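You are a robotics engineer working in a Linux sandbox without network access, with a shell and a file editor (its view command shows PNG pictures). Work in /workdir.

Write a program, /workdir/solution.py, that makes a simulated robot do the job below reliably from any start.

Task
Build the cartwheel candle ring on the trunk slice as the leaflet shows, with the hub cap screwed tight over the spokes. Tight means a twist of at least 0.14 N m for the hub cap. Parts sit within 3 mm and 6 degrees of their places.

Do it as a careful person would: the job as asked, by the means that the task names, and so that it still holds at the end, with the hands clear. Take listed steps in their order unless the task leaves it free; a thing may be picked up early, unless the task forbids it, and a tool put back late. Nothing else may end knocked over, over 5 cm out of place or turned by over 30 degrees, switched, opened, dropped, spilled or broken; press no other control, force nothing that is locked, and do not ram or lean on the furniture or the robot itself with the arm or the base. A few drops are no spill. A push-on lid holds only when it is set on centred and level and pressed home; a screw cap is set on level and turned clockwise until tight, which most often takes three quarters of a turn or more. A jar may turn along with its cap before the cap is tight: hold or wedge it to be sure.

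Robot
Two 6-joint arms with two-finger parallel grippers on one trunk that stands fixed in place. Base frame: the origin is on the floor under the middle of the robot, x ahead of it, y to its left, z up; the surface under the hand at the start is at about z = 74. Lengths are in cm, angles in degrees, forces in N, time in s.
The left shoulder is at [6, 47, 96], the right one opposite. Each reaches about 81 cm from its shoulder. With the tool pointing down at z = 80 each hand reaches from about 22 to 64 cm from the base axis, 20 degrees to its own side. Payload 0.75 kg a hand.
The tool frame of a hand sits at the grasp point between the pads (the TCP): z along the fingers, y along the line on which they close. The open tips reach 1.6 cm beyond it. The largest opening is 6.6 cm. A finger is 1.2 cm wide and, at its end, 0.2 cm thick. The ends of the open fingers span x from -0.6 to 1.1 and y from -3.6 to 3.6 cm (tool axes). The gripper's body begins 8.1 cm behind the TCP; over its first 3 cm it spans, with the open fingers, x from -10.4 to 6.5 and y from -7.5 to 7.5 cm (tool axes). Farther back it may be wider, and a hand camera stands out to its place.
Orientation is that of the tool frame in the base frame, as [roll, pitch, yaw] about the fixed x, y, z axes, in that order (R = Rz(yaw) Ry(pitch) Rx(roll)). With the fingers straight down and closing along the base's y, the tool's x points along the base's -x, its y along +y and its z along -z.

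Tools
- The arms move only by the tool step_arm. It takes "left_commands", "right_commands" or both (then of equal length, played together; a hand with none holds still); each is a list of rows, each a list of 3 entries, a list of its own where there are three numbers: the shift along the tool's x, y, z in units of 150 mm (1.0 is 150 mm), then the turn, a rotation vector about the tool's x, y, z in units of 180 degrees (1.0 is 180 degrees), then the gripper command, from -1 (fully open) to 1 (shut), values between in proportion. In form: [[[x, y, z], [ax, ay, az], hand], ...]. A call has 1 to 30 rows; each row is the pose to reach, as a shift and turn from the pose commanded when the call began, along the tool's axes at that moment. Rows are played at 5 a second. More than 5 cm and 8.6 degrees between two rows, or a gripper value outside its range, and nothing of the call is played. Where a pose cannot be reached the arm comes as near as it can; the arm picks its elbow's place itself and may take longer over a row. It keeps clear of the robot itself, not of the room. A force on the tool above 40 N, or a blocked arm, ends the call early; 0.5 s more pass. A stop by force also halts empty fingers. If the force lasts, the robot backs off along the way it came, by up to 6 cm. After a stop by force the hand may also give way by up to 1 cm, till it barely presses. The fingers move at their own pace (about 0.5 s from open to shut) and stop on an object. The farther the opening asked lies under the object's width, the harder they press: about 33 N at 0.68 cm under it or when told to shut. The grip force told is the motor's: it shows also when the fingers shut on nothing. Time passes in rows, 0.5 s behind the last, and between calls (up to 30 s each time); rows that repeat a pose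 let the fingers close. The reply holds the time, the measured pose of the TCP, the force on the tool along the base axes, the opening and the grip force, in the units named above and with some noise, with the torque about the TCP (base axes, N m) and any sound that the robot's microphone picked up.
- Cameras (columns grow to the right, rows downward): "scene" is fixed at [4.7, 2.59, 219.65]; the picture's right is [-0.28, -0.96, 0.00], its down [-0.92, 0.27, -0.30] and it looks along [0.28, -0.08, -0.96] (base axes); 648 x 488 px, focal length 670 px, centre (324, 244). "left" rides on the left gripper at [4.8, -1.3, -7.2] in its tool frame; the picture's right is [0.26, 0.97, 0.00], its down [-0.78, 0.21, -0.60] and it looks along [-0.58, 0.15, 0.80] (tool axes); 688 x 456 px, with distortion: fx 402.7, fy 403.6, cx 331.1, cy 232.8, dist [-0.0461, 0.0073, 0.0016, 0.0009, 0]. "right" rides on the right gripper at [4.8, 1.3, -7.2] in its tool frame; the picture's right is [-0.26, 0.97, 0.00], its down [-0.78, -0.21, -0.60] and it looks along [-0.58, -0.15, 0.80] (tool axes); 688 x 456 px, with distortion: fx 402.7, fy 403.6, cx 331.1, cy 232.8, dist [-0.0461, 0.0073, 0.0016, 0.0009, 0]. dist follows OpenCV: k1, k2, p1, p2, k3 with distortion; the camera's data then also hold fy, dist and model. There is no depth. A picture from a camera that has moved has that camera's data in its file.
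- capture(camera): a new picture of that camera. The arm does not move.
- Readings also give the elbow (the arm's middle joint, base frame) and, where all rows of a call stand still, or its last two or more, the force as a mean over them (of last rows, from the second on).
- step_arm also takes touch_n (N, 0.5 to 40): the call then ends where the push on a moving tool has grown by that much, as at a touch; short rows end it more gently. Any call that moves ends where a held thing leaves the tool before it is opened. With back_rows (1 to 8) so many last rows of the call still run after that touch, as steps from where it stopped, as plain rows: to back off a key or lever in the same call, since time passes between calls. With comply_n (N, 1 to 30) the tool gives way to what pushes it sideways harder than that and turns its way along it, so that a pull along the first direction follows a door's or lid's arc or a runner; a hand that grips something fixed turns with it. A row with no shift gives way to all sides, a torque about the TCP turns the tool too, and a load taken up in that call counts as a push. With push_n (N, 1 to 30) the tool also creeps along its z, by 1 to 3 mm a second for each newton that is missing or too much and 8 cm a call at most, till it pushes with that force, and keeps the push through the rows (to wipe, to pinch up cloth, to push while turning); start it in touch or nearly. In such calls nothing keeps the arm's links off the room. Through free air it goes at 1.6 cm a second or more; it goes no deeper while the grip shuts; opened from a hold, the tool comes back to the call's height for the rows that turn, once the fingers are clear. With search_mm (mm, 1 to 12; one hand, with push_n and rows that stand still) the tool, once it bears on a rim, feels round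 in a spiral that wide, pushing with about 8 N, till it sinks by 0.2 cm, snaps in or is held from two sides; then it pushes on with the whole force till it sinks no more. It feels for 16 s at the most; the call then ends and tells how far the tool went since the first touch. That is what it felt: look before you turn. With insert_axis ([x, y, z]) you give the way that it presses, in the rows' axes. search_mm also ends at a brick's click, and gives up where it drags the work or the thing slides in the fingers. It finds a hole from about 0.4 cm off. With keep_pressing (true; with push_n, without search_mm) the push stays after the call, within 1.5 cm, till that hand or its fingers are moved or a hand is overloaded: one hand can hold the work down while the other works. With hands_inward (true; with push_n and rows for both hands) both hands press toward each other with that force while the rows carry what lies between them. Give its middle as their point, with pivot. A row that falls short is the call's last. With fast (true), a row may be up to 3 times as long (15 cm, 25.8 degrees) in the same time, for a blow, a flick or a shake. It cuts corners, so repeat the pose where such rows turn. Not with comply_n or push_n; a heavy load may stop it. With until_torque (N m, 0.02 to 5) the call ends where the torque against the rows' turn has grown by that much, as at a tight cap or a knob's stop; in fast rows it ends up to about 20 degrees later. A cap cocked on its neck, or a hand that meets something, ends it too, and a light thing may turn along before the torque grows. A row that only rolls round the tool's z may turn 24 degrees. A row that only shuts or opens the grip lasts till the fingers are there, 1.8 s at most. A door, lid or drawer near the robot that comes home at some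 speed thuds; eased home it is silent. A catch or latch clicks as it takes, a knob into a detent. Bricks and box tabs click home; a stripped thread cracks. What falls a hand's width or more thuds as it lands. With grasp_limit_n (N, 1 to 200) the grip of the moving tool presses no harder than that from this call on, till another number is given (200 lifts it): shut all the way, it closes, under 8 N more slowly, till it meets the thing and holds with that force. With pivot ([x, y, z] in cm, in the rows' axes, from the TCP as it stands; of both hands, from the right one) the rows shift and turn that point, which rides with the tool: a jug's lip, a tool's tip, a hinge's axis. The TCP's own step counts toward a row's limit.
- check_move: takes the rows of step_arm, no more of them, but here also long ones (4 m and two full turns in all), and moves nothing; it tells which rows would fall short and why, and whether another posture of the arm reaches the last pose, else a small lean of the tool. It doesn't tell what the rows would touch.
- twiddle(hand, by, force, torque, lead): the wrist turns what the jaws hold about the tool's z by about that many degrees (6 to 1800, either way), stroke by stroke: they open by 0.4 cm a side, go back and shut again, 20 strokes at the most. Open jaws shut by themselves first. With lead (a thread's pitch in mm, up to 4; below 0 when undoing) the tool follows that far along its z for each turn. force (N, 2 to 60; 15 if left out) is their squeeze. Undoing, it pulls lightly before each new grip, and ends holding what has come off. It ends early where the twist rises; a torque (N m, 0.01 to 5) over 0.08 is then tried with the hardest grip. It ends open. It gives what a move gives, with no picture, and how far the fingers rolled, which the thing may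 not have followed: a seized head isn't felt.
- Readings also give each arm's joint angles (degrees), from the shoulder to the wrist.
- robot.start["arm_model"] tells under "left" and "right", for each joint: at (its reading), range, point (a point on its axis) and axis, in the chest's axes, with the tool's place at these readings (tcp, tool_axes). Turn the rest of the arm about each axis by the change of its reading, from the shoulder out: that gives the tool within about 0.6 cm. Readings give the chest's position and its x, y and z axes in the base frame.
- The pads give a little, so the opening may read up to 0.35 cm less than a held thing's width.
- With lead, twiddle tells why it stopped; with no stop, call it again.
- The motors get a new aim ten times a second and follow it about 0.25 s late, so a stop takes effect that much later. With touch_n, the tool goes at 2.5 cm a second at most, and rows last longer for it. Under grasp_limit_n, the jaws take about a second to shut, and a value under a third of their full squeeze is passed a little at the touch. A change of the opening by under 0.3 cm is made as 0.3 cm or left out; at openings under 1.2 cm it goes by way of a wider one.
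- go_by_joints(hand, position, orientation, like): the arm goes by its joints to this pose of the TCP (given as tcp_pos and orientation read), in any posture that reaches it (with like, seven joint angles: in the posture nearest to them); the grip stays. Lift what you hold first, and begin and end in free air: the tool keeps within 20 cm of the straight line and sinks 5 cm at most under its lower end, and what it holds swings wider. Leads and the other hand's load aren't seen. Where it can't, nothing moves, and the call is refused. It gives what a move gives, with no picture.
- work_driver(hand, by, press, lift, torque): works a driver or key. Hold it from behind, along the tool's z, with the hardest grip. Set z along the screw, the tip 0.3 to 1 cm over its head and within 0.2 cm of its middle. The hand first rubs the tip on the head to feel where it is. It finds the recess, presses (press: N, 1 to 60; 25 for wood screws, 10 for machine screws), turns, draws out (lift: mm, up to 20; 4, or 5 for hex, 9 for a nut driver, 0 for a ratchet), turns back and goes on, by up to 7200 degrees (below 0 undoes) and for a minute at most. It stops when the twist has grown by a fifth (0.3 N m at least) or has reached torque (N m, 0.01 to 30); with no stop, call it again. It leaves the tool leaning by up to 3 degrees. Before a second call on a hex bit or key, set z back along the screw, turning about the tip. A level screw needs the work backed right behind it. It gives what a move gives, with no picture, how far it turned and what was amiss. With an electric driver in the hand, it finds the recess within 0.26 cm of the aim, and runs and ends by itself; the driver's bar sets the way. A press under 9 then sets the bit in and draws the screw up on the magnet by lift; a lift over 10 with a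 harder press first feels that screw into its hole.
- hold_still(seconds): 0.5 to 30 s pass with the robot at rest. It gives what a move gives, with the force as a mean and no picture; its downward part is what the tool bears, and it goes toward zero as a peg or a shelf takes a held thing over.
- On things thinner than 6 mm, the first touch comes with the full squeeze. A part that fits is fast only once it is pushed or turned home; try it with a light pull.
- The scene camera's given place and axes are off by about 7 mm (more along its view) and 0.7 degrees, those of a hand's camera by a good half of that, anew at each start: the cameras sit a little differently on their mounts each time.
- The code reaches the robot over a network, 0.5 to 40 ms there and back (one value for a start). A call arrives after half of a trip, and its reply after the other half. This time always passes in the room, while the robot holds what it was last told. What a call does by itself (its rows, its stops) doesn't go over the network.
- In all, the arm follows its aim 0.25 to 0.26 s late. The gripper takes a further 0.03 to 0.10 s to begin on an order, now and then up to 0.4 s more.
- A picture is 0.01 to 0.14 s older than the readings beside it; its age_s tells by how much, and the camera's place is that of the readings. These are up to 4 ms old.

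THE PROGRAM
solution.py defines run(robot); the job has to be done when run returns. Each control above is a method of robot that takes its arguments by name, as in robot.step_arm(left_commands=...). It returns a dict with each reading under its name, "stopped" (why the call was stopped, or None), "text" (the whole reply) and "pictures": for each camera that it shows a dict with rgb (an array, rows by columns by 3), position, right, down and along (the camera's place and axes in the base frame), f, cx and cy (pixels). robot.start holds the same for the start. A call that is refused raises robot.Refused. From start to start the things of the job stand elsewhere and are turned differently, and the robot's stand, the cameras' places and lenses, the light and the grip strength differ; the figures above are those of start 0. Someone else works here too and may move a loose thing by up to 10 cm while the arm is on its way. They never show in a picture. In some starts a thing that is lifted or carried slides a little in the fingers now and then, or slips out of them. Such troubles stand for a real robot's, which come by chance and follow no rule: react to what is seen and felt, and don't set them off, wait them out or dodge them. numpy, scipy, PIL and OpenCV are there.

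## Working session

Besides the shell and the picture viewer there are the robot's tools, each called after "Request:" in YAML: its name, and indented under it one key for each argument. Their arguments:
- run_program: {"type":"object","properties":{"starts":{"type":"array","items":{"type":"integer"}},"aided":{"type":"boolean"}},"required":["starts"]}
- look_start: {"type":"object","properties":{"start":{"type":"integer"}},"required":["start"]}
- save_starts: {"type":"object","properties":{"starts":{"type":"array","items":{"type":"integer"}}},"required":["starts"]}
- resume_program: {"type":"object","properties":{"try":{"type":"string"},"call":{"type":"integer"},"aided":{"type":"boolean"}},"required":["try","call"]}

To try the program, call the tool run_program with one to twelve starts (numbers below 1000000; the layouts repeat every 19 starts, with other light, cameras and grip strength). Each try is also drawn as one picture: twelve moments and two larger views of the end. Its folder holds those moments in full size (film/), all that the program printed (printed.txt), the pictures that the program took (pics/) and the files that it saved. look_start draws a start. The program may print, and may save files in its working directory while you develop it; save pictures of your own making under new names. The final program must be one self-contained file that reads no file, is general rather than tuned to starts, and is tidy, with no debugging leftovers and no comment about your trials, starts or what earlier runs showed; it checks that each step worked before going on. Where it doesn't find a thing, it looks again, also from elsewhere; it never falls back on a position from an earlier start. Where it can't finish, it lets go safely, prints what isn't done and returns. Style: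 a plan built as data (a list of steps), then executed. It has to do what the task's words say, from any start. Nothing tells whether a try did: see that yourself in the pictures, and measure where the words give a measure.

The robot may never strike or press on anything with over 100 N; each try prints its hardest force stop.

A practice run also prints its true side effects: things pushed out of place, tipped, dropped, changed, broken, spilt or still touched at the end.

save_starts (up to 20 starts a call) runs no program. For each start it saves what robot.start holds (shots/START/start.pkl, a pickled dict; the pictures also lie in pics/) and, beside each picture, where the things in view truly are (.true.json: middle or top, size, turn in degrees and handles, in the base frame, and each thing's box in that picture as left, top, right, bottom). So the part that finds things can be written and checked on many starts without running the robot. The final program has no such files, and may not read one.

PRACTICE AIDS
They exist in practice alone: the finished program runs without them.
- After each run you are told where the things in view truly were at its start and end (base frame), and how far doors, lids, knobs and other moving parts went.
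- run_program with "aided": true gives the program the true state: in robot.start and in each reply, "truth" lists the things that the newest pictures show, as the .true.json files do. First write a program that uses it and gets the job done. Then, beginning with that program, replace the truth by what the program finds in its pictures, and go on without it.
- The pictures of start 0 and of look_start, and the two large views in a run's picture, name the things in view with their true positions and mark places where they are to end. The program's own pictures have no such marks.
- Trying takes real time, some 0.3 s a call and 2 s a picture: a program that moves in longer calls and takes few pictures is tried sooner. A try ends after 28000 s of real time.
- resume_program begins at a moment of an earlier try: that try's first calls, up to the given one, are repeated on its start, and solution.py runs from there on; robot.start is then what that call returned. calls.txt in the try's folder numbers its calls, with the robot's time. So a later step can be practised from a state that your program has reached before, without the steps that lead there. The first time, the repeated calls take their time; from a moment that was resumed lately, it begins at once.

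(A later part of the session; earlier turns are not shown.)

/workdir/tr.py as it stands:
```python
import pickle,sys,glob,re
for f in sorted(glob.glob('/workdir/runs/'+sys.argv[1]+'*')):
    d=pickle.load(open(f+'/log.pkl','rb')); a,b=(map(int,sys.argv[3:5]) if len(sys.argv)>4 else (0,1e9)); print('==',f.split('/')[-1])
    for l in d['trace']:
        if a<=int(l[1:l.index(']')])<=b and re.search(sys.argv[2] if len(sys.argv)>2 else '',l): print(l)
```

Request:
resume_program:
  try: "011_start2"
  call: 62

```text
start 2: the program ran to its end; ended at 424 s after 268 calls; force stops 0; side effects: cartwheel spoke is still touched; picture: runs/014_start2/film.png
truly, at the start (base frame, cm): trunk slice middle [38.0, 6.3, 77.5], turned 178.0 degrees; rim piece middle [27.4, 41.2, 76.0], turned -176.0 degrees; red candle middle [26.6, -20.2, 77.6], turned 134.0 degrees; rim piece middle [38.5, 39.5, 76.0], turned -3.0 degrees; red candle middle [51.0, -33.3, 77.6], turned -99.0 degrees; rim piece middle [53.8, 36.2, 76.0], turned -19.0 degrees; red candle middle [34.1, -28.7, 77.6], turned 142.0 degrees; wheel spoke middle [39.5, -13.8, 74.6], turned 9.0 degrees; wheel spoke middle [40.6, -36.2, 74.6], turned -168.0 degrees; wheel spoke middle [52.3, -14.7, 74.6], turned 151.0 degrees; wheel spoke middle [62.8, -37.7, 74.6], turned -122.0 degrees; wheel spoke middle [41.1, -23.7, 74.6], turned -16.0 degrees; wheel spoke middle [54.3, -28.4, 74.6], turned 168.0 degrees; hub cap middle [27.5, -46.0, 75.3], turned 6.0 degrees; leaflet middle [74.6, 10.3, 87.3], turned -87.0 degrees
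truly, at the end (base frame, cm): trunk slice middle [35.3, 0.3, 77.5], turned 179.0 degrees; rim piece middle [27.3, 5.0, 79.4], turned 149.0 degrees; red candle middle [26.6, -20.2, 77.6], turned 134.0 degrees; rim piece middle [43.4, 4.9, 79.4], turned 29.0 degrees; red candle middle [51.0, -33.3, 77.6], turned -99.0 degrees; rim piece middle [35.2, -8.9, 79.4], turned -91.0 degrees; red candle middle [34.1, -28.7, 77.6], turned 142.0 degrees; wheel spoke middle [38.6, -5.5, 79.0], turned -60.0 degrees; wheel spoke middle [40.6, -36.2, 74.6], turned -168.0 degrees; wheel spoke middle [31.8, -5.4, 79.0], turned -121.0 degrees; wheel spoke middle [62.8, -37.7, 74.6], turned -122.0 degrees; wheel spoke middle [29.6, 0.3, 86.1], turned -1.0 degrees; wheel spoke middle [54.3, -28.4, 74.6], turned 168.0 degrees
trying again: the rim piece has been moved
trying again: the slice has been moved
trying again: the slice has been moved
trying again: the slice has been moved
trying again: the slice has been moved
trying again: the slice has been moved
trying again: the slice has been moved
trying again: the slice has been moved
trying again: the slice has been moved
trying again: the slice has been moved
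trying again: the slice has been moved
trying again: the slice has been moved
trying again: the slice has been moved
trying again: the slice has been moved
trying again: the slice has been moved
trying again: the slice has been moved
stopped: a spoke could not be fitted; not done: spoke 3, spoke 4, spoke 5, spoke 6, hub cap 1, candle 1, candle 2, candle 3, check the wheel
calls 330 pics 80 simt 424 real 444 cpu 15
```

```bash
cd /workdir && python3 tr.py 014 '^(?!.*checkp)' 68 275 | cut -c1-110
```

```text
== 014_start2
[68] pick rim piece left [41. 40.] tilt 0 cost 2.2 open 4.8 
[74]     settled (-0.03 -0.04 0.09|-0.0 -0.2 -0.3)
[77]   load w 2.87 (0.02 0.00 0.16|-0.0 -0.0 -0.2) score 0.45/53
[77]  insert at 55
[79]   wheel by colour True
[81]   wheel by colour True
[83]     settled (0.13 0.09 0.59|-0.5 0.4 -0.3)
[84]     gap (-0.02 0.03 0.96|0.3 0.1 0.2) F [-8.  8.  4.]
[86]   load w 2.87 (-0.01 -0.00 0.05|-0.2 0.4 -0.1) score 0.44/52
[86]   wheel by colour True
[86]     gap (-0.01 -0.06 -0.01|-0.3 0.2 -0.1) F [ 5. -5. 14.]
[91] wheel at [ 38.01   6.54  77.54 -61.2 ]
[91]  seated True (0.00 -0.04 -0.01|-0.1 0.0 -0.1) score 0.56/79
[91] pick rim piece left [56. 36.] tilt -16 cost 2.8 open 4.8 
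[96]     settled (-0.00 -0.02 0.08|-0.0 -0.4 0.2)
[99]   load w 2.87 (-0.02 -0.01 0.12|0.0 -0.4 0.3) score 0.46/46
[99]  insert at 61
[101]   wheel by colour True
[103]   wheel by colour True
[105]     settled (0.26 0.12 0.22|0.1 0.5 0.1)
[106]     gap (-0.12 0.03 0.82|-0.2 0.5 -0.1) F [-1.  1.  2.]
[108]   load w 2.87 (-0.03 -0.02 -0.01|-0.3 0.8 -0.1) score 0.38/39
[108]   wheel by colour True
[108]     gap (-0.08 0.04 0.05|-0.3 0.8 -0.3) F [ 3. -4. 13.]
[113] wheel at [ 38.01   6.54  77.53 -61.2 ]
[113]  seated True (-0.01 0.04 -0.01|-0.2 -0.1 -0.1) score 0.48/64
[125] survey ccchrssssss [ 19. -62.  88.  68.]
[125] pick rim piece left [29. 47.] tilt 8 cost 2.4 open 4.8 
[133]     settled (-0.03 0.02 -0.03|0.1 -0.1 -0.1)
[136]   load w 2.87 (0.14 -0.01 0.07|0.2 -1.2 -0.5) score 0.38/41
[136]  insert at 41
[142]     settled (-0.02 0.17 0.16|0.2 0.1 -0.2)
[143]     gap (-0.01 -0.00 1.12|-0.0 -0.2 0.0) F [1. 0. 2.]
[145]   load w 2.87 (0.09 0.00 0.03|0.0 -1.4 0.3) score 0.42/46
[145]     gap (-0.05 0.01 0.06|0.3 -1.2 -0.0) F [ 0.  0. 16.]
[150] wheel at [ 38.01   6.54  77.55 -61.19]
[150]  seated True (-0.06 0.00 0.02|0.1 0.2 -0.0) score 0.49/47
[150] pull right [38.01  6.54] -> [36.01  2.54] blockers 1
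[150] pick spoke right [ 40. -13.] tilt 0 cost 1.4 open 3.0 
[159]     settled (-0.06 -0.07 0.11|0.0 -0.1 -0.0)
[162]   load w 1.08 (-0.08 0.05 0.16|-0.4 0.4 0.1) score 0.48/34
[162]  insert at 56
[164]   load w 1.08 (-0.15 -0.00 0.53|-0.1 -4.8 0.1) score 0.55/40
[164]   wheel True (0.03 0.06 0.01|0.0 -0.1 0.0) score 0.40/83
[166]   load w 1.08 (-0.08 -0.01 0.03|0.1 -3.0 -0.1) score 0.54/42
[166]   wheel True (-0.04 0.02 0.00|-0.0 -0.0 0.0) score 0.38/69
[168]     settled (0.08 0.03 0.03|-0.1 0.5 -0.1)
[169]     gap (-0.09 0.05 0.79|0.1 0.5 0.1) F [-1. -1.  9.]
[171]   load w 1.08 (0.20 -0.01 0.21|0.0 -2.5 -0.3) score 0.59/42
[171]   wheel True (-0.00 0.01 -0.02|-0.0 -0.0 -0.0) score 0.37/50
[171]     gap (0.19 0.05 0.96|0.1 -2.5 -0.2) F [-2. -4. 23.]
[173]   load w 1.08 (0.08 0.00 0.37|0.0 -5.4 -0.0) score 0.63/45
[173]   wheel True (0.00 -0.01 0.02|-0.0 -0.0 0.0) score 0.33/47
[174]     settled (0.04 0.06 0.04|-0.2 -0.5 -0.1)
[175]     gap (-0.03 0.06 0.69|0.1 -0.4 0.0) F [ -9. -13.   8.]
[177]   load w 1.08 (-0.30 -0.03 -0.32|-0.4 1.3 1.0) score 0.51/37
[177]   wheel True (0.02 -0.04 0.01|0.0 0.1 -0.0) score 0.33/40
[177]     gap (-0.11 0.01 0.36|-0.3 0.5 1.0) F [ 3.  3. 20.]
[179]   load w 1.08 (0.29 -0.02 0.09|-0.1 -6.5 -0.2) score 0.48/36
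[179]   wheel True (-0.02 -0.05 -0.02|-0.0 0.1 -0.0) score 0.32/41
[181]     settled (1.73 -0.02 0.77|-0.1 0.0 -0.1)
[182]     gap (-1.58 0.06 0.38|0.0 -0.7 -0.2) F [1. 1. 4.]
[184]   load w 1.08 (-0.27 0.01 -0.12|-0.2 -2.3 0.3) score 0.56/42
[184]   wheel False (0.00 0.01 0.00|0.0 -0.0 0.0) score 0.05/5
[184] RECOVER Failure('the slice has been moved')
[185]  insert at 59
[187]   load w 1.08 (0.16 0.03 -0.14|0.4 3.2 -1.0) score 0.69/50
[187]   wheel True (0.85 -1.52 0.06|0.0 0.0 -0.4) score 0.48/61
[190]     settled (0.02 0.07 0.02|0.0 0.1 0.1)
[191]     gap (0.05 0.02 0.42|0.1 0.1 0.0) F [0. 1. 4.]
[193]   load w 1.08 (0.06 -0.00 -0.05|0.1 0.4 0.1) score 0.66/48
[193]   wheel True (-0.00 0.06 -0.02|0.0 0.0 0.1) score 0.44/22
[193]     gap (-0.00 0.12 -0.00|0.2 0.8 0.3) F [-12. -15.  10.]
[198]   wheel True (-0.01 0.12 -0.06|0.0 0.0 0.1) score 0.45/255
[198] wheel at [ 37.27   5.14  77.45 -61.44]
[198]  seated True (-0.04 0.02 -0.05|-0.7 -0.1 0.2) score 0.67/59
[198] pull right [37.27  5.14] -> [36.27  0.14] blockers 1
[198] pick spoke right [ 53. -14.] tilt 0 cost 1.7 open 3.0 
[206]     settled (0.17 0.11 0.16|-0.2 -0.1 -0.1)
[209]   load w 1.08 (0.13 0.04 0.19|-0.5 0.2 -0.3) score 0.61/45
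[209]  insert at 54
[211]   load w 1.08 (-0.12 -0.01 0.58|0.1 0.7 0.1) score 0.58/44
[211]   wheel True (0.01 -0.02 0.05|0.0 -0.0 0.1) score 0.36/85
[213]   load w 1.08 (-0.02 -0.00 0.02|0.0 0.7 -0.1) score 0.61/47
[213]   wheel True (-0.00 -0.01 -0.01|0.0 0.0 0.0) score 0.36/64
[215]     settled (-0.04 -0.02 -0.03|-0.1 -0.4 -0.0)
[216]     gap (0.28 0.02 1.13|-0.0 -0.7 0.0) F [-6. -9.  5.]
[218]   load w 1.08 (0.12 0.00 0.21|-0.1 -7.3 0.2) score 0.63/48
[218]   wheel True (-0.02 -0.00 0.01|0.0 0.0 0.0) score 0.37/63
[220]     settled (0.08 0.05 0.22|-0.1 0.0 -0.0)
[221]     gap (-0.01 0.07 0.79|0.2 0.0 -0.1) F [-10. -16.   5.]
[223]   load w 1.08 (0.10 0.00 0.07|-0.0 -5.2 0.0) score 0.54/42
[223]   wheel True (0.01 0.03 0.03|-0.0 -0.0 -0.1) score 0.35/45
[223]     gap (0.09 0.08 0.81|0.1 -5.3 -0.0) F [-3. -5. 20.]
[225]   load w 1.08 (-0.14 -0.00 0.04|-0.1 0.9 0.0) score 0.59/45
[225]   wheel True (0.01 -0.05 -0.00|-0.0 -0.0 -0.0) score 0.32/53
[226]     settled (0.03 0.04 0.01|-0.2 0.3 -0.1)
[227]     gap (-0.02 0.07 0.56|0.2 0.2 0.0) F [-1. -1.  7.]
[229]   load w 1.08 (-0.11 0.00 -0.38|4.5 0.5 -0.1) score 0.60/48
[229]   wheel True (-0.01 0.03 -0.00|0.0 -0.0 0.0) score 0.34/42
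[229]     gap (-0.14 0.08 0.18|4.7 0.5 -0.2) F [ -9. -15.  19.]
[234] wheel at [ 37.27   5.16  77.47 -61.39]
[234]  seated True (0.02 0.02 -0.06|0.5 -0.1 -0.1) score 0.53/42
[234] pull right [37.27  5.16] -> [36.27  0.16] blockers 0
[236]   wheel True (0.05 -0.05 0.02|0.0 -0.0 0.1) score 0.41/171
[240]     settled (0.03 0.08 0.08|-0.1 -0.0 0.2)
[248]   wheel True (-0.07 0.06 -0.04|-0.0 0.0 1.2) score 0.42/278
[248] wheel at [ 35.47   0.63  77.45 -60.15]
[248] pick spoke right [ 41. -23.] tilt 0 cost 2.1 open 3.0 
[254]     settled (-0.07 -0.06 -0.06|0.1 0.2 0.3)
[257]   load w 1.08 (-0.06 0.06 0.06|-0.7 0.3 0.3) score 0.63/43
[257]  insert at 53
[259]   load w 1.08 (-0.27 0.00 0.54|0.5 -0.9 -0.0) score 0.55/39
[259]   wheel True (0.07 0.00 0.05|0.0 -0.0 -0.1) score 0.33/69
[261]   load w 1.08 (0.12 -0.00 0.10|-0.4 1.6 -0.2) score 0.61/43
[261]   wheel True (-0.02 0.02 0.01|-0.0 0.0 -0.0) score 0.32/62
[263]     settled (-0.17 0.06 -0.26|-0.2 0.1 0.2)
[264]     gap (0.17 0.06 1.15|0.5 -0.1 0.0) F [-0. -2. 11.]
[266]   load w 1.08 (0.20 -0.02 0.12|0.3 -10.3 -0.2) score 0.57/44
[266]   wheel True (-0.02 -0.03 -0.01|-0.0 0.0 -0.0) score 0.38/61
[268]     settled (-0.21 0.06 -0.12|-0.2 -0.2 0.1)
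[269]     gap (-0.05 0.01 0.67|0.1 -0.1 0.2) F [2. 3. 6.]
[271]   load w 1.08 (-0.20 -0.01 0.28|-0.1 6.6 -0.3) score 0.59/46
[271]   wheel True (0.02 -0.01 -0.01|0.0 0.0 -0.1) score 0.33/44
[271]     gap (-0.19 0.07 0.82|0.1 6.5 -0.3) F [ -8. -15.  18.]
[273]   load w 1.08 (-0.16 0.00 -0.03|0.0 -4.4 -0.0) score 0.62/48
[273]   wheel True (-0.01 -0.04 0.00|-0.0 -0.0 -0.0) score 0.33/56
[275]     settled (0.22 -0.05 0.35|0.5 0.4 -0.3)
```

```bash
cd /workdir && wc -l src/*.py && cat src/a_geometry.py src/b_shapes.py
```

```text
  110 src/a_geometry.py
  272 src/b_shapes.py
  212 src/c_vision.py
  201 src/d_arm.py
  285 src/e_bench.py
  153 src/f_planning.py
  263 src/g_handling.py
   22 src/z_run.py
 1518 total
"""Builds the cartwheel candle ring on the trunk slice, in the order of the leaflet.

Every part is found in the pictures of the hand cameras, by its colour, and then measured by
fitting a model of its edges. Pictures of the slice also calibrate the arms, so that a held part
can be brought over its seat to a fraction of a millimetre.

Lengths are in cm and angles in degrees, but for the radians in twists. Poses are 4 x 4 matrices.
"""
import itertools
from collections import namedtuple

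import cv2
import numpy as np
from scipy import ndimage
from scipy.spatial.transform import Rotation

inv, norm = np.linalg.inv, np.linalg.norm


class Failure(Exception):
    """A step, or one attempt at it, did not work."""


# ---------------------------------------------------------------------------- geometry

def rx(angle):
    c, s = np.cos(np.radians(angle)), np.sin(np.radians(angle))
    return np.array([[1, 0, 0], [0, c, -s], [0, s, c]])


def ry(angle):
    c, s = np.cos(np.radians(angle)), np.sin(np.radians(angle))
    return np.array([[c, 0, s], [0, 1, 0], [-s, 0, c]])


def rz(angle):
    c, s = np.cos(np.radians(angle)), np.sin(np.radians(angle))
    return np.array([[c, -s, 0], [s, c, 0], [0, 0, 1]])


def frame(axes=np.eye(3), origin=(0, 0, 0)):
    pose = np.eye(4)
    pose[:3, :3], pose[:3, 3] = axes, origin
    return pose


def shift(x=0.0, y=0.0, z=0.0):
    return frame(origin=(x, y, z))


def move(pose, points):
    return points @ pose[:3, :3].T + pose[:3, 3]


def twist(step):
    """The pose of a shift (first three numbers) and a rotation vector (last three)."""
    return frame(Rotation.from_rotvec(step[3:]).as_matrix(), step[:3])


def untwist(pose):
    return np.r_[pose[:3, 3], Rotation.from_matrix(pose[:3, :3]).as_rotvec()]


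def adjoint(pose):
    """The matrix that turns a twist in a pose's frame into the same motion in the outer frame."""
    axes = pose[:3, :3]
    return np.block([[axes, np.cross(pose[:3, 3], axes.T).T], [np.zeros((3, 3)), axes]])


def spread(across, up, tilt, turn):
    """The covariance of a twist that is so uncertain in x and y, in z, about x and y, about z."""
    return np.diag(np.r_[across, across, up, np.radians([tilt, tilt, turn])] ** 2)


def bearing(vector):
    return np.degrees(np.arctan2(vector[1], vector[0]))


def wrap(angle, period=360):
    return (angle + period / 2) % period - period / 2


def lean_of(pose):
    """The angle between a pose's z axis and the vertical."""
    return np.degrees(np.arccos(np.clip(pose[2, 2], -1, 1)))


def levelled(pose):
    return frame(rz(bearing(pose[:, 0])), pose[:3, 3])


def downward(yaw, tilt=0.0):
    """Tool axes with the camera looking along yaw; a negative tilt points the fingers that way."""
    return rz(yaw) @ np.diag([-1.0, 1.0, -1.0]) @ ry(tilt)


def attitude_of(tool):
    """The yaw and tilt of a tool pose."""
    return bearing(tool[:, 1]) - 90, bearing([-tool[2, 2], tool[2, 0]])


def lattice(*axes):
    return np.array(list(itertools.product(*axes)), float)


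def circle(radius, count, first=0.0, last=360.0):
    angles = np.radians(first + (last - first) * (np.arange(count) + 0.5) / count)
    return radius * np.c_[np.cos(angles), np.sin(angles)]


# ---------------------------------------------------------------------------- shapes
# An edge sample is a row of a point, a tangent, and what lies on the right of the tangent.

ANY, DARKER, BRIGHTER = 0, 1, 2
PIN_CIRCLE, CUP_CIRCLE, SLOT_WIDTH, SLOT_FLOOR, WHEEL_HEIGHT = 11.83, 11.9, 1.28, 1.03, 2.25


def line(start, end, count, contrast=ANY):
    start, end = np.array(start, float), np.array(end, float)
    along = 0.08 + 0.84 * (np.arange(count)[:, None] + 0.5) / count
    tangent = np.tile((end - start) / norm(end - start), (count, 1))
    return np.c_[start + along * (end - start), tangent, np.full(count, contrast)]


def arc(radius, z, count, first=0.0, last=360.0, centre=(0, 0), contrast=ANY):
    unit = circle(1, count, first, last)
    tangent = np.c_[-unit[:, 1], unit[:, 0], np.zeros(count)] * np.sign(last - first)
    return np.c_[centre + radius * unit, np.full(count, z), tangent, np.full(count, contrast)]


def flanks(radius, bottom, top, count, eye, centre=(0, 0), contrast=ANY):
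    """The two outlines of an upright cylinder as seen from the eye."""
    sight = eye[:2] - centre
    half = np.degrees(np.arccos(radius / max(norm(sight), radius)))
    left, right = [centre + radius * rz(bearing(sight) + side * half)[:2, 0] for side in (1, -1)]
    return np.vstack([line([*left, bottom], [*left, top], count, contrast),
                      line([*right, top], [*right, bottom], count, contrast)])


def placed(pose, edges):
    return np.c_[move(pose, edges[:, :3]), edges[:, 3:6] @ pose[:3, :3].T, edges[:, 6]]


def slot_edges(mouth, end):
    """The edges of a spoke's slot, which runs along x from a round face of radius mouth."""
    y = SLOT_WIDTH / 2
    x = np.sqrt(mouth ** 2 - y ** 2)
    return np.vstack([line(start, stop, count)
                      for z, count in ((WHEEL_HEIGHT, 5), (SLOT_FLOOR, 2))
                      for start, stop in (([x, -y, z], [end, -y, z]), ([end, -y, z], [end, y, z]),
                                          ([end, y, z], [x, y, z]))])


def polar(points, centre=0.0):
    x, y, z = points[..., 0] - centre, points[..., 1], points[..., 2]
    return np.hypot(x, y), np.degrees(np.arctan2(y, x)), z


def common(*distances):
    """The signed distance, roughly, from what several solids have in common."""
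    return np.maximum.reduce(np.broadcast_arrays(*distances))


def at_heights(points, *heights):
    return np.vstack([np.c_[points, np.full(len(points), z)] for z in heights])


class Shape:
    """A rigid thing, with its origin on its underside.

    edges(eye) are its edge samples and distance(points) is negative inside it. In a picture its
    core points have its colour and its ring points show the table; turns are the yaws to try.
    """
    name = colour = core = ring = None
    height = radius = 0.0
    turns = (0,)

    def outline(self):
        return self.edges(np.array([30.0, 0, 30]))[::2, :3]


class Slice(Shape):
    """The trunk slice with its hub, stud and pins; its origin is the middle of its top."""
    name, colour, height, radius = 'trunk slice', 'cream', 0.0, 15.5
    thickness, hub, slot_end, stud, stud_top = 3.5, 3.385, 1.66, 0.32, 3.5
    core = at_heights(np.vstack([circle(12.5, 24), circle(7, 12)]), 0)
    ring = circle(19, 30)
    pins = [PIN_CIRCLE * rz(30 + 120 * k + side)[:2, 0] for k in range(3) for side in (-12, 12)]

    def __init__(self):
        sector = np.vstack([arc(self.hub, WHEEL_HEIGHT, 5, 14, 46), slot_edges(self.hub, self.slot_end),
                            arc(self.hub, 0, 4, 0, 60, contrast=BRIGHTER)])
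        self.fixed = np.vstack([arc(15, 0, 120, contrast=DARKER), arc(self.stud, self.stud_top, 8)]
                               + [placed(frame(rz(60 * k)), sector) for k in range(6)]
                               + [arc(0.39, 0, 8, centre=pin, contrast=BRIGHTER) for pin in self.pins]
                               + [arc(0.17, 1.71, 6, centre=pin) for pin in self.pins])

    def edges(self, eye):
        return np.vstack([self.fixed, flanks(self.stud, 2.45, 3.3, 3, eye)]
                         + [flanks(0.39, 0.1, 0.9, 3, eye, pin, BRIGHTER) for pin in self.pins])

    def distance(self, points):
        r, angle, z = polar(points)
        to_slot, to_pin = np.radians(wrap(angle, 60)), np.radians(abs(wrap(angle - 30, 120)) - 12)
        slot = common(abs(r * np.sin(to_slot)) - SLOT_WIDTH / 2, self.slot_end - r * np.cos(to_slot),
                      SLOT_FLOOR - z)
        pin = np.hypot(r * np.cos(to_pin) - PIN_CIRCLE, r * np.sin(to_pin))
        return np.minimum.reduce([common(r - self.radius, z), common(r - self.hub, z - WHEEL_HEIGHT, -slot),
                                  common(r - self.stud, z - self.stud_top),
                                  common(pin - np.interp(z, [1, 1.71], [0.39, 0.17]), z - 1.71)])


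class Rim(Shape):
    """A third of the rim; its origin is under its candle cup and its x points outward."""
    name, colour, height, radius = 'rim piece', 'brown', WHEEL_HEIGHT, 12.7
    outer, inner, half, notch_end, cup, bore, cup_top = 13.465, 10.3, 59.3, 11.92, 1.485, 1.21, 4.02
    turns = range(0, 360, 5)
    core = at_heights(np.vstack([circle(r, 5, side * 12, side * 57) for r in (11, 12.7) for side in (1, -1)])
                      - [CUP_CIRCLE, 0], 0.3, 2)
    ring = np.vstack([circle(14.5, 12, -62, 62), circle(9.3, 10, -62, 62), circle(11.9, 2, -130, 130)]) \
        - [CUP_CIRCLE, 0]

    def __init__(self):
        top, outer, inner, half = WHEEL_HEIGHT, self.outer, self.inner, self.half
        end = np.vstack([line([inner, 0, top], [outer, 0, top], 8), line([inner, 0, 0], [outer, 0, 0], 5)]
                        + [line([r, 0, 0], [r, 0, top], 4) for r in (inner, outer)])
        edges = [arc(outer, top, 50, -half, half), arc(outer, 0, 30, -half, half),
                 arc(inner, 0, 30, -half, half), arc(inner, top, 16, -26, 26)]
        for side in (1, -1):
            edges += [arc(inner, top, 8, side * 34, side * half), placed(frame(rz(side * half)), end),
                      placed(frame(rz(side * 30)), slot_edges(inner, self.notch_end)),
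                      arc(0.42, top, 12, centre=PIN_CIRCLE * rz(side * 48)[:2, 0])]
        self.fixed = np.vstack([placed(shift(-CUP_CIRCLE), np.vstack(edges)), arc(self.cup, top, 16),
                                arc(self.cup, self.cup_top, 24), arc(self.bore, self.cup_top, 16)])

    def edges(self, eye):
        return np.vstack([self.fixed, flanks(self.cup, WHEEL_HEIGHT, self.cup_top, 4, eye)])

    def distance(self, points):
        r, angle, z = polar(points, -CUP_CIRCLE)
        to_notch, to_cup = np.radians(abs(angle) - 30), polar(points)[0]
        notch = common(abs(r * np.sin(to_notch)) - SLOT_WIDTH / 2, r * np.cos(to_notch) - self.notch_end,
                       SLOT_FLOOR - z)
        body = common(r - self.outer, self.inner - r, r * np.radians(abs(angle) - self.half),
                      z - WHEEL_HEIGHT, -z, -notch)
        return np.minimum(body, common(to_cup - self.cup, self.bore - to_cup, z - self.cup_top, -z))


class Spoke(Shape):
    """A square bar along x with bevelled edges."""
    name, colour, height, radius = 'spoke', 'orange', 1.2, 5.1
    length, width, bevel = 10.1, 1.2, 0.045
    turns = range(0, 180, 5)
    core = at_heights(lattice(np.linspace(-4.5, 4.5, 9), [0]), 0.2, 1)
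    ring = np.vstack([lattice(np.linspace(-4.5, 4.5, 5), [-1.3, 1.3]), lattice([-5.8, 5.8], [-0.3, 0.3])])

    def __init__(self):
        x, y = self.length / 2 - self.bevel, self.width / 2 - self.bevel
        levels = self.bevel, self.height - self.bevel
        self.fixed = np.vstack([line([-x, b, z], [x, b, z], 30) for b in (-y, y) for z in levels]
                               + [line([a, -y, z], [a, y, z], 6) for a in (-x, x) for z in levels]
                               + [line([a, b, levels[0]], [a, b, levels[1]], 3) for a in (-x, x) for b in (-y, y)])

    def edges(self, eye):
        return self.fixed

    def distance(self, points):
        half = np.array([self.length, self.width, self.height]) / 2 - self.bevel
        return (abs(points - [0, 0, self.height / 2]) - half).max(-1)


class Turned(Shape):
    """A stack of cylinders about z, each given as (radius, bottom, top)."""
    stack = ()

    def edges(self, eye):
        return np.vstack([edges for radius, bottom, top in self.stack
                          for edges in (arc(radius, bottom, 20), arc(radius, top, 20),
                                        flanks(radius, bottom, top, int(2 + 2 * (top - bottom)), eye))])

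    def distance(self, points):
        r, _, z = polar(points)
        return np.minimum.reduce([common(r - radius, bottom - z, z - top) for radius, bottom, top in self.stack])


class Cap(Turned):
    name, colour, height, radius = 'hub cap', 'grey', 2.2, 2.8
    stack = (2.8, 0, 0.45), (1.6, 0.45, 2.2)
    core = at_heights(np.vstack([circle(2.2, 12), circle(1, 4)]), 0.3)
    ring = circle(3.6, 16)


class Candle(Turned):
    name, colour, height, radius = 'candle', 'red', 7.2, 1.1
    stack = (1.1, 0, 6.6),
    core = at_heights(circle(0.5, 4), 0.3, 2.2, 4.2, 6.2)
    ring = circle(1.9, 12)


class Leaflet(Shape):
    """The folded card; its x points from its printed face to its back."""
    name, colour, height, radius = 'leaflet', 'cream', 0.0, 23.5
    depth, width, ridge = 9.65, 21.0, 26.5
    turns = range(-24, 25, 3)
    core = np.array([[9.65 * (z / 26.5 - 1), y, z] for z in (0.8, 2.2) for y in np.linspace(-20, 20, 13)])
    ring = np.vstack([lattice([-11], np.linspace(-20, 20, 9)), lattice([-9, -8], [-23, 23])])

    def edges(self, eye):
        left, right = [[[-self.depth, y, 0], [0, y, self.ridge]] for y in (self.width, -self.width)]
        return np.vstack([line(right[0], left[0], 40), line(*left, 30), line(*right, 30)])

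    def distance(self, points):
        x, y, z = np.moveaxis(points, -1, 0)
        face = (abs(x) * self.ridge + (z - self.ridge) * self.depth) / np.hypot(self.ridge, self.depth)
        return common(face, abs(y) - self.width, z - self.ridge)


class Fingers(Shape):
    """The two fingers at an opening, in the tool frame."""

    def __init__(self, opening):
        self.sides = [frame(np.diag([1, side, 1]), (0, side * opening / 2, 0)) for side in (1, -1)]

    def edges(self, eye):
        one = np.vstack([line([0.75, 0.162, 1.6], [1.422, 1.744, -1.9], 20),
                         line([-0.25, 0, 1.6], [-2.434, 0.6, -4.4], 30), line([0.7, 0, 1.6], [-0.2, 0, 1.6], 8)])
        return np.vstack([placed(side, one) for side in self.sides])

    def distance(self, points):
        return np.ones(points.shape[:-1])

    def hulls(self):
        """Convex pieces that cover the fingers in the hand's own picture."""
        blade = np.array([[0.75, 0, 1.6], [0.75, 0.16, 1.6], [-0.25, 0, 1.6], [-0.25, 0.16, 1.6],
                          [1.75, 0.5, -3.6], [1.75, 2.5, -3.6], [-3.5, 0.9, -7.4], [-3.5, 2.6, -7.4],
                          [1.75, 0.9, -7.4], [1.75, 2.6, -7.4]])
        knuckle = np.array([[1.6 + x, y, z - 4.6] for x, z in circle(1.2, 8) for y in (0.6, 2.6)])
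        return [move(side, piece) for side in self.sides for piece in (blade, knuckle)]

    def balls(self):
        """Balls (x, y, z, radius) that stand for the whole gripper in tests for room."""
        finger = [[x, 0.1 + 0.27 * back, 1.5 - back, 0.1 + 0.18 * back]
                  for back in (0, 0.4, 0.9, 1.5, 2.2, 3, 4, 5.2, 6.5, 8)
                  for x in np.linspace(-0.15 - 0.18 * back, 0.65 + 0.02 * back, 3)]
        fingers = [np.c_[move(side, np.array(finger)[:, :3]), np.array(finger)[:, 3]] for side in self.sides]
        return np.vstack(fingers + [GRIPPER_BODY])


PINCH = np.array([0.25, 0, 1.25])
GRIPPER_BODY = np.vstack([lattice(np.linspace(-9.2, 5.3, 9), np.linspace(-6.3, 6.3, 8), [-9.3], [1.8]),
                          lattice([-7.4, -2, 3.5], [-4.5, 0, 4.5], [-12], [3]),
                          lattice([5.8], [-2, 0, 2], [-8.3], [2.3]), lattice([0], [0], [-16, -20], [5])])


class Wheel(Shape):
    """The slice with the parts that sit on it, as (shape, pose on the slice)."""
    radius = Slice.radius

    def __init__(self, seated):
        self.pieces = [(SLICE, np.eye(4))] + list(seated)

    def edges(self, eye):
        return np.vstack([placed(pose, shape.edges(move(inv(pose), eye))) for shape, pose in self.pieces])

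    def distance(self, points):
        return distance_from(self.pieces, points, 1.5)


def distance_from(pieces, points, far):
    """The signed distance of points from the nearest of some (shape, pose), up to far."""
    nearest = np.full(points.shape[:-1], float(far))
    for shape, pose in pieces:
        local = move(inv(pose), points)
        near = np.hypot(local[..., 0], local[..., 1]) < shape.radius + far
        if near.any():
            nearest[near] = np.minimum(nearest[near], shape.distance(local[near]))
    return nearest


SLICE, RIM, SPOKE, CAP, CANDLE, LEAFLET = Slice(), Rim(), Spoke(), Cap(), Candle(), Leaflet()
```

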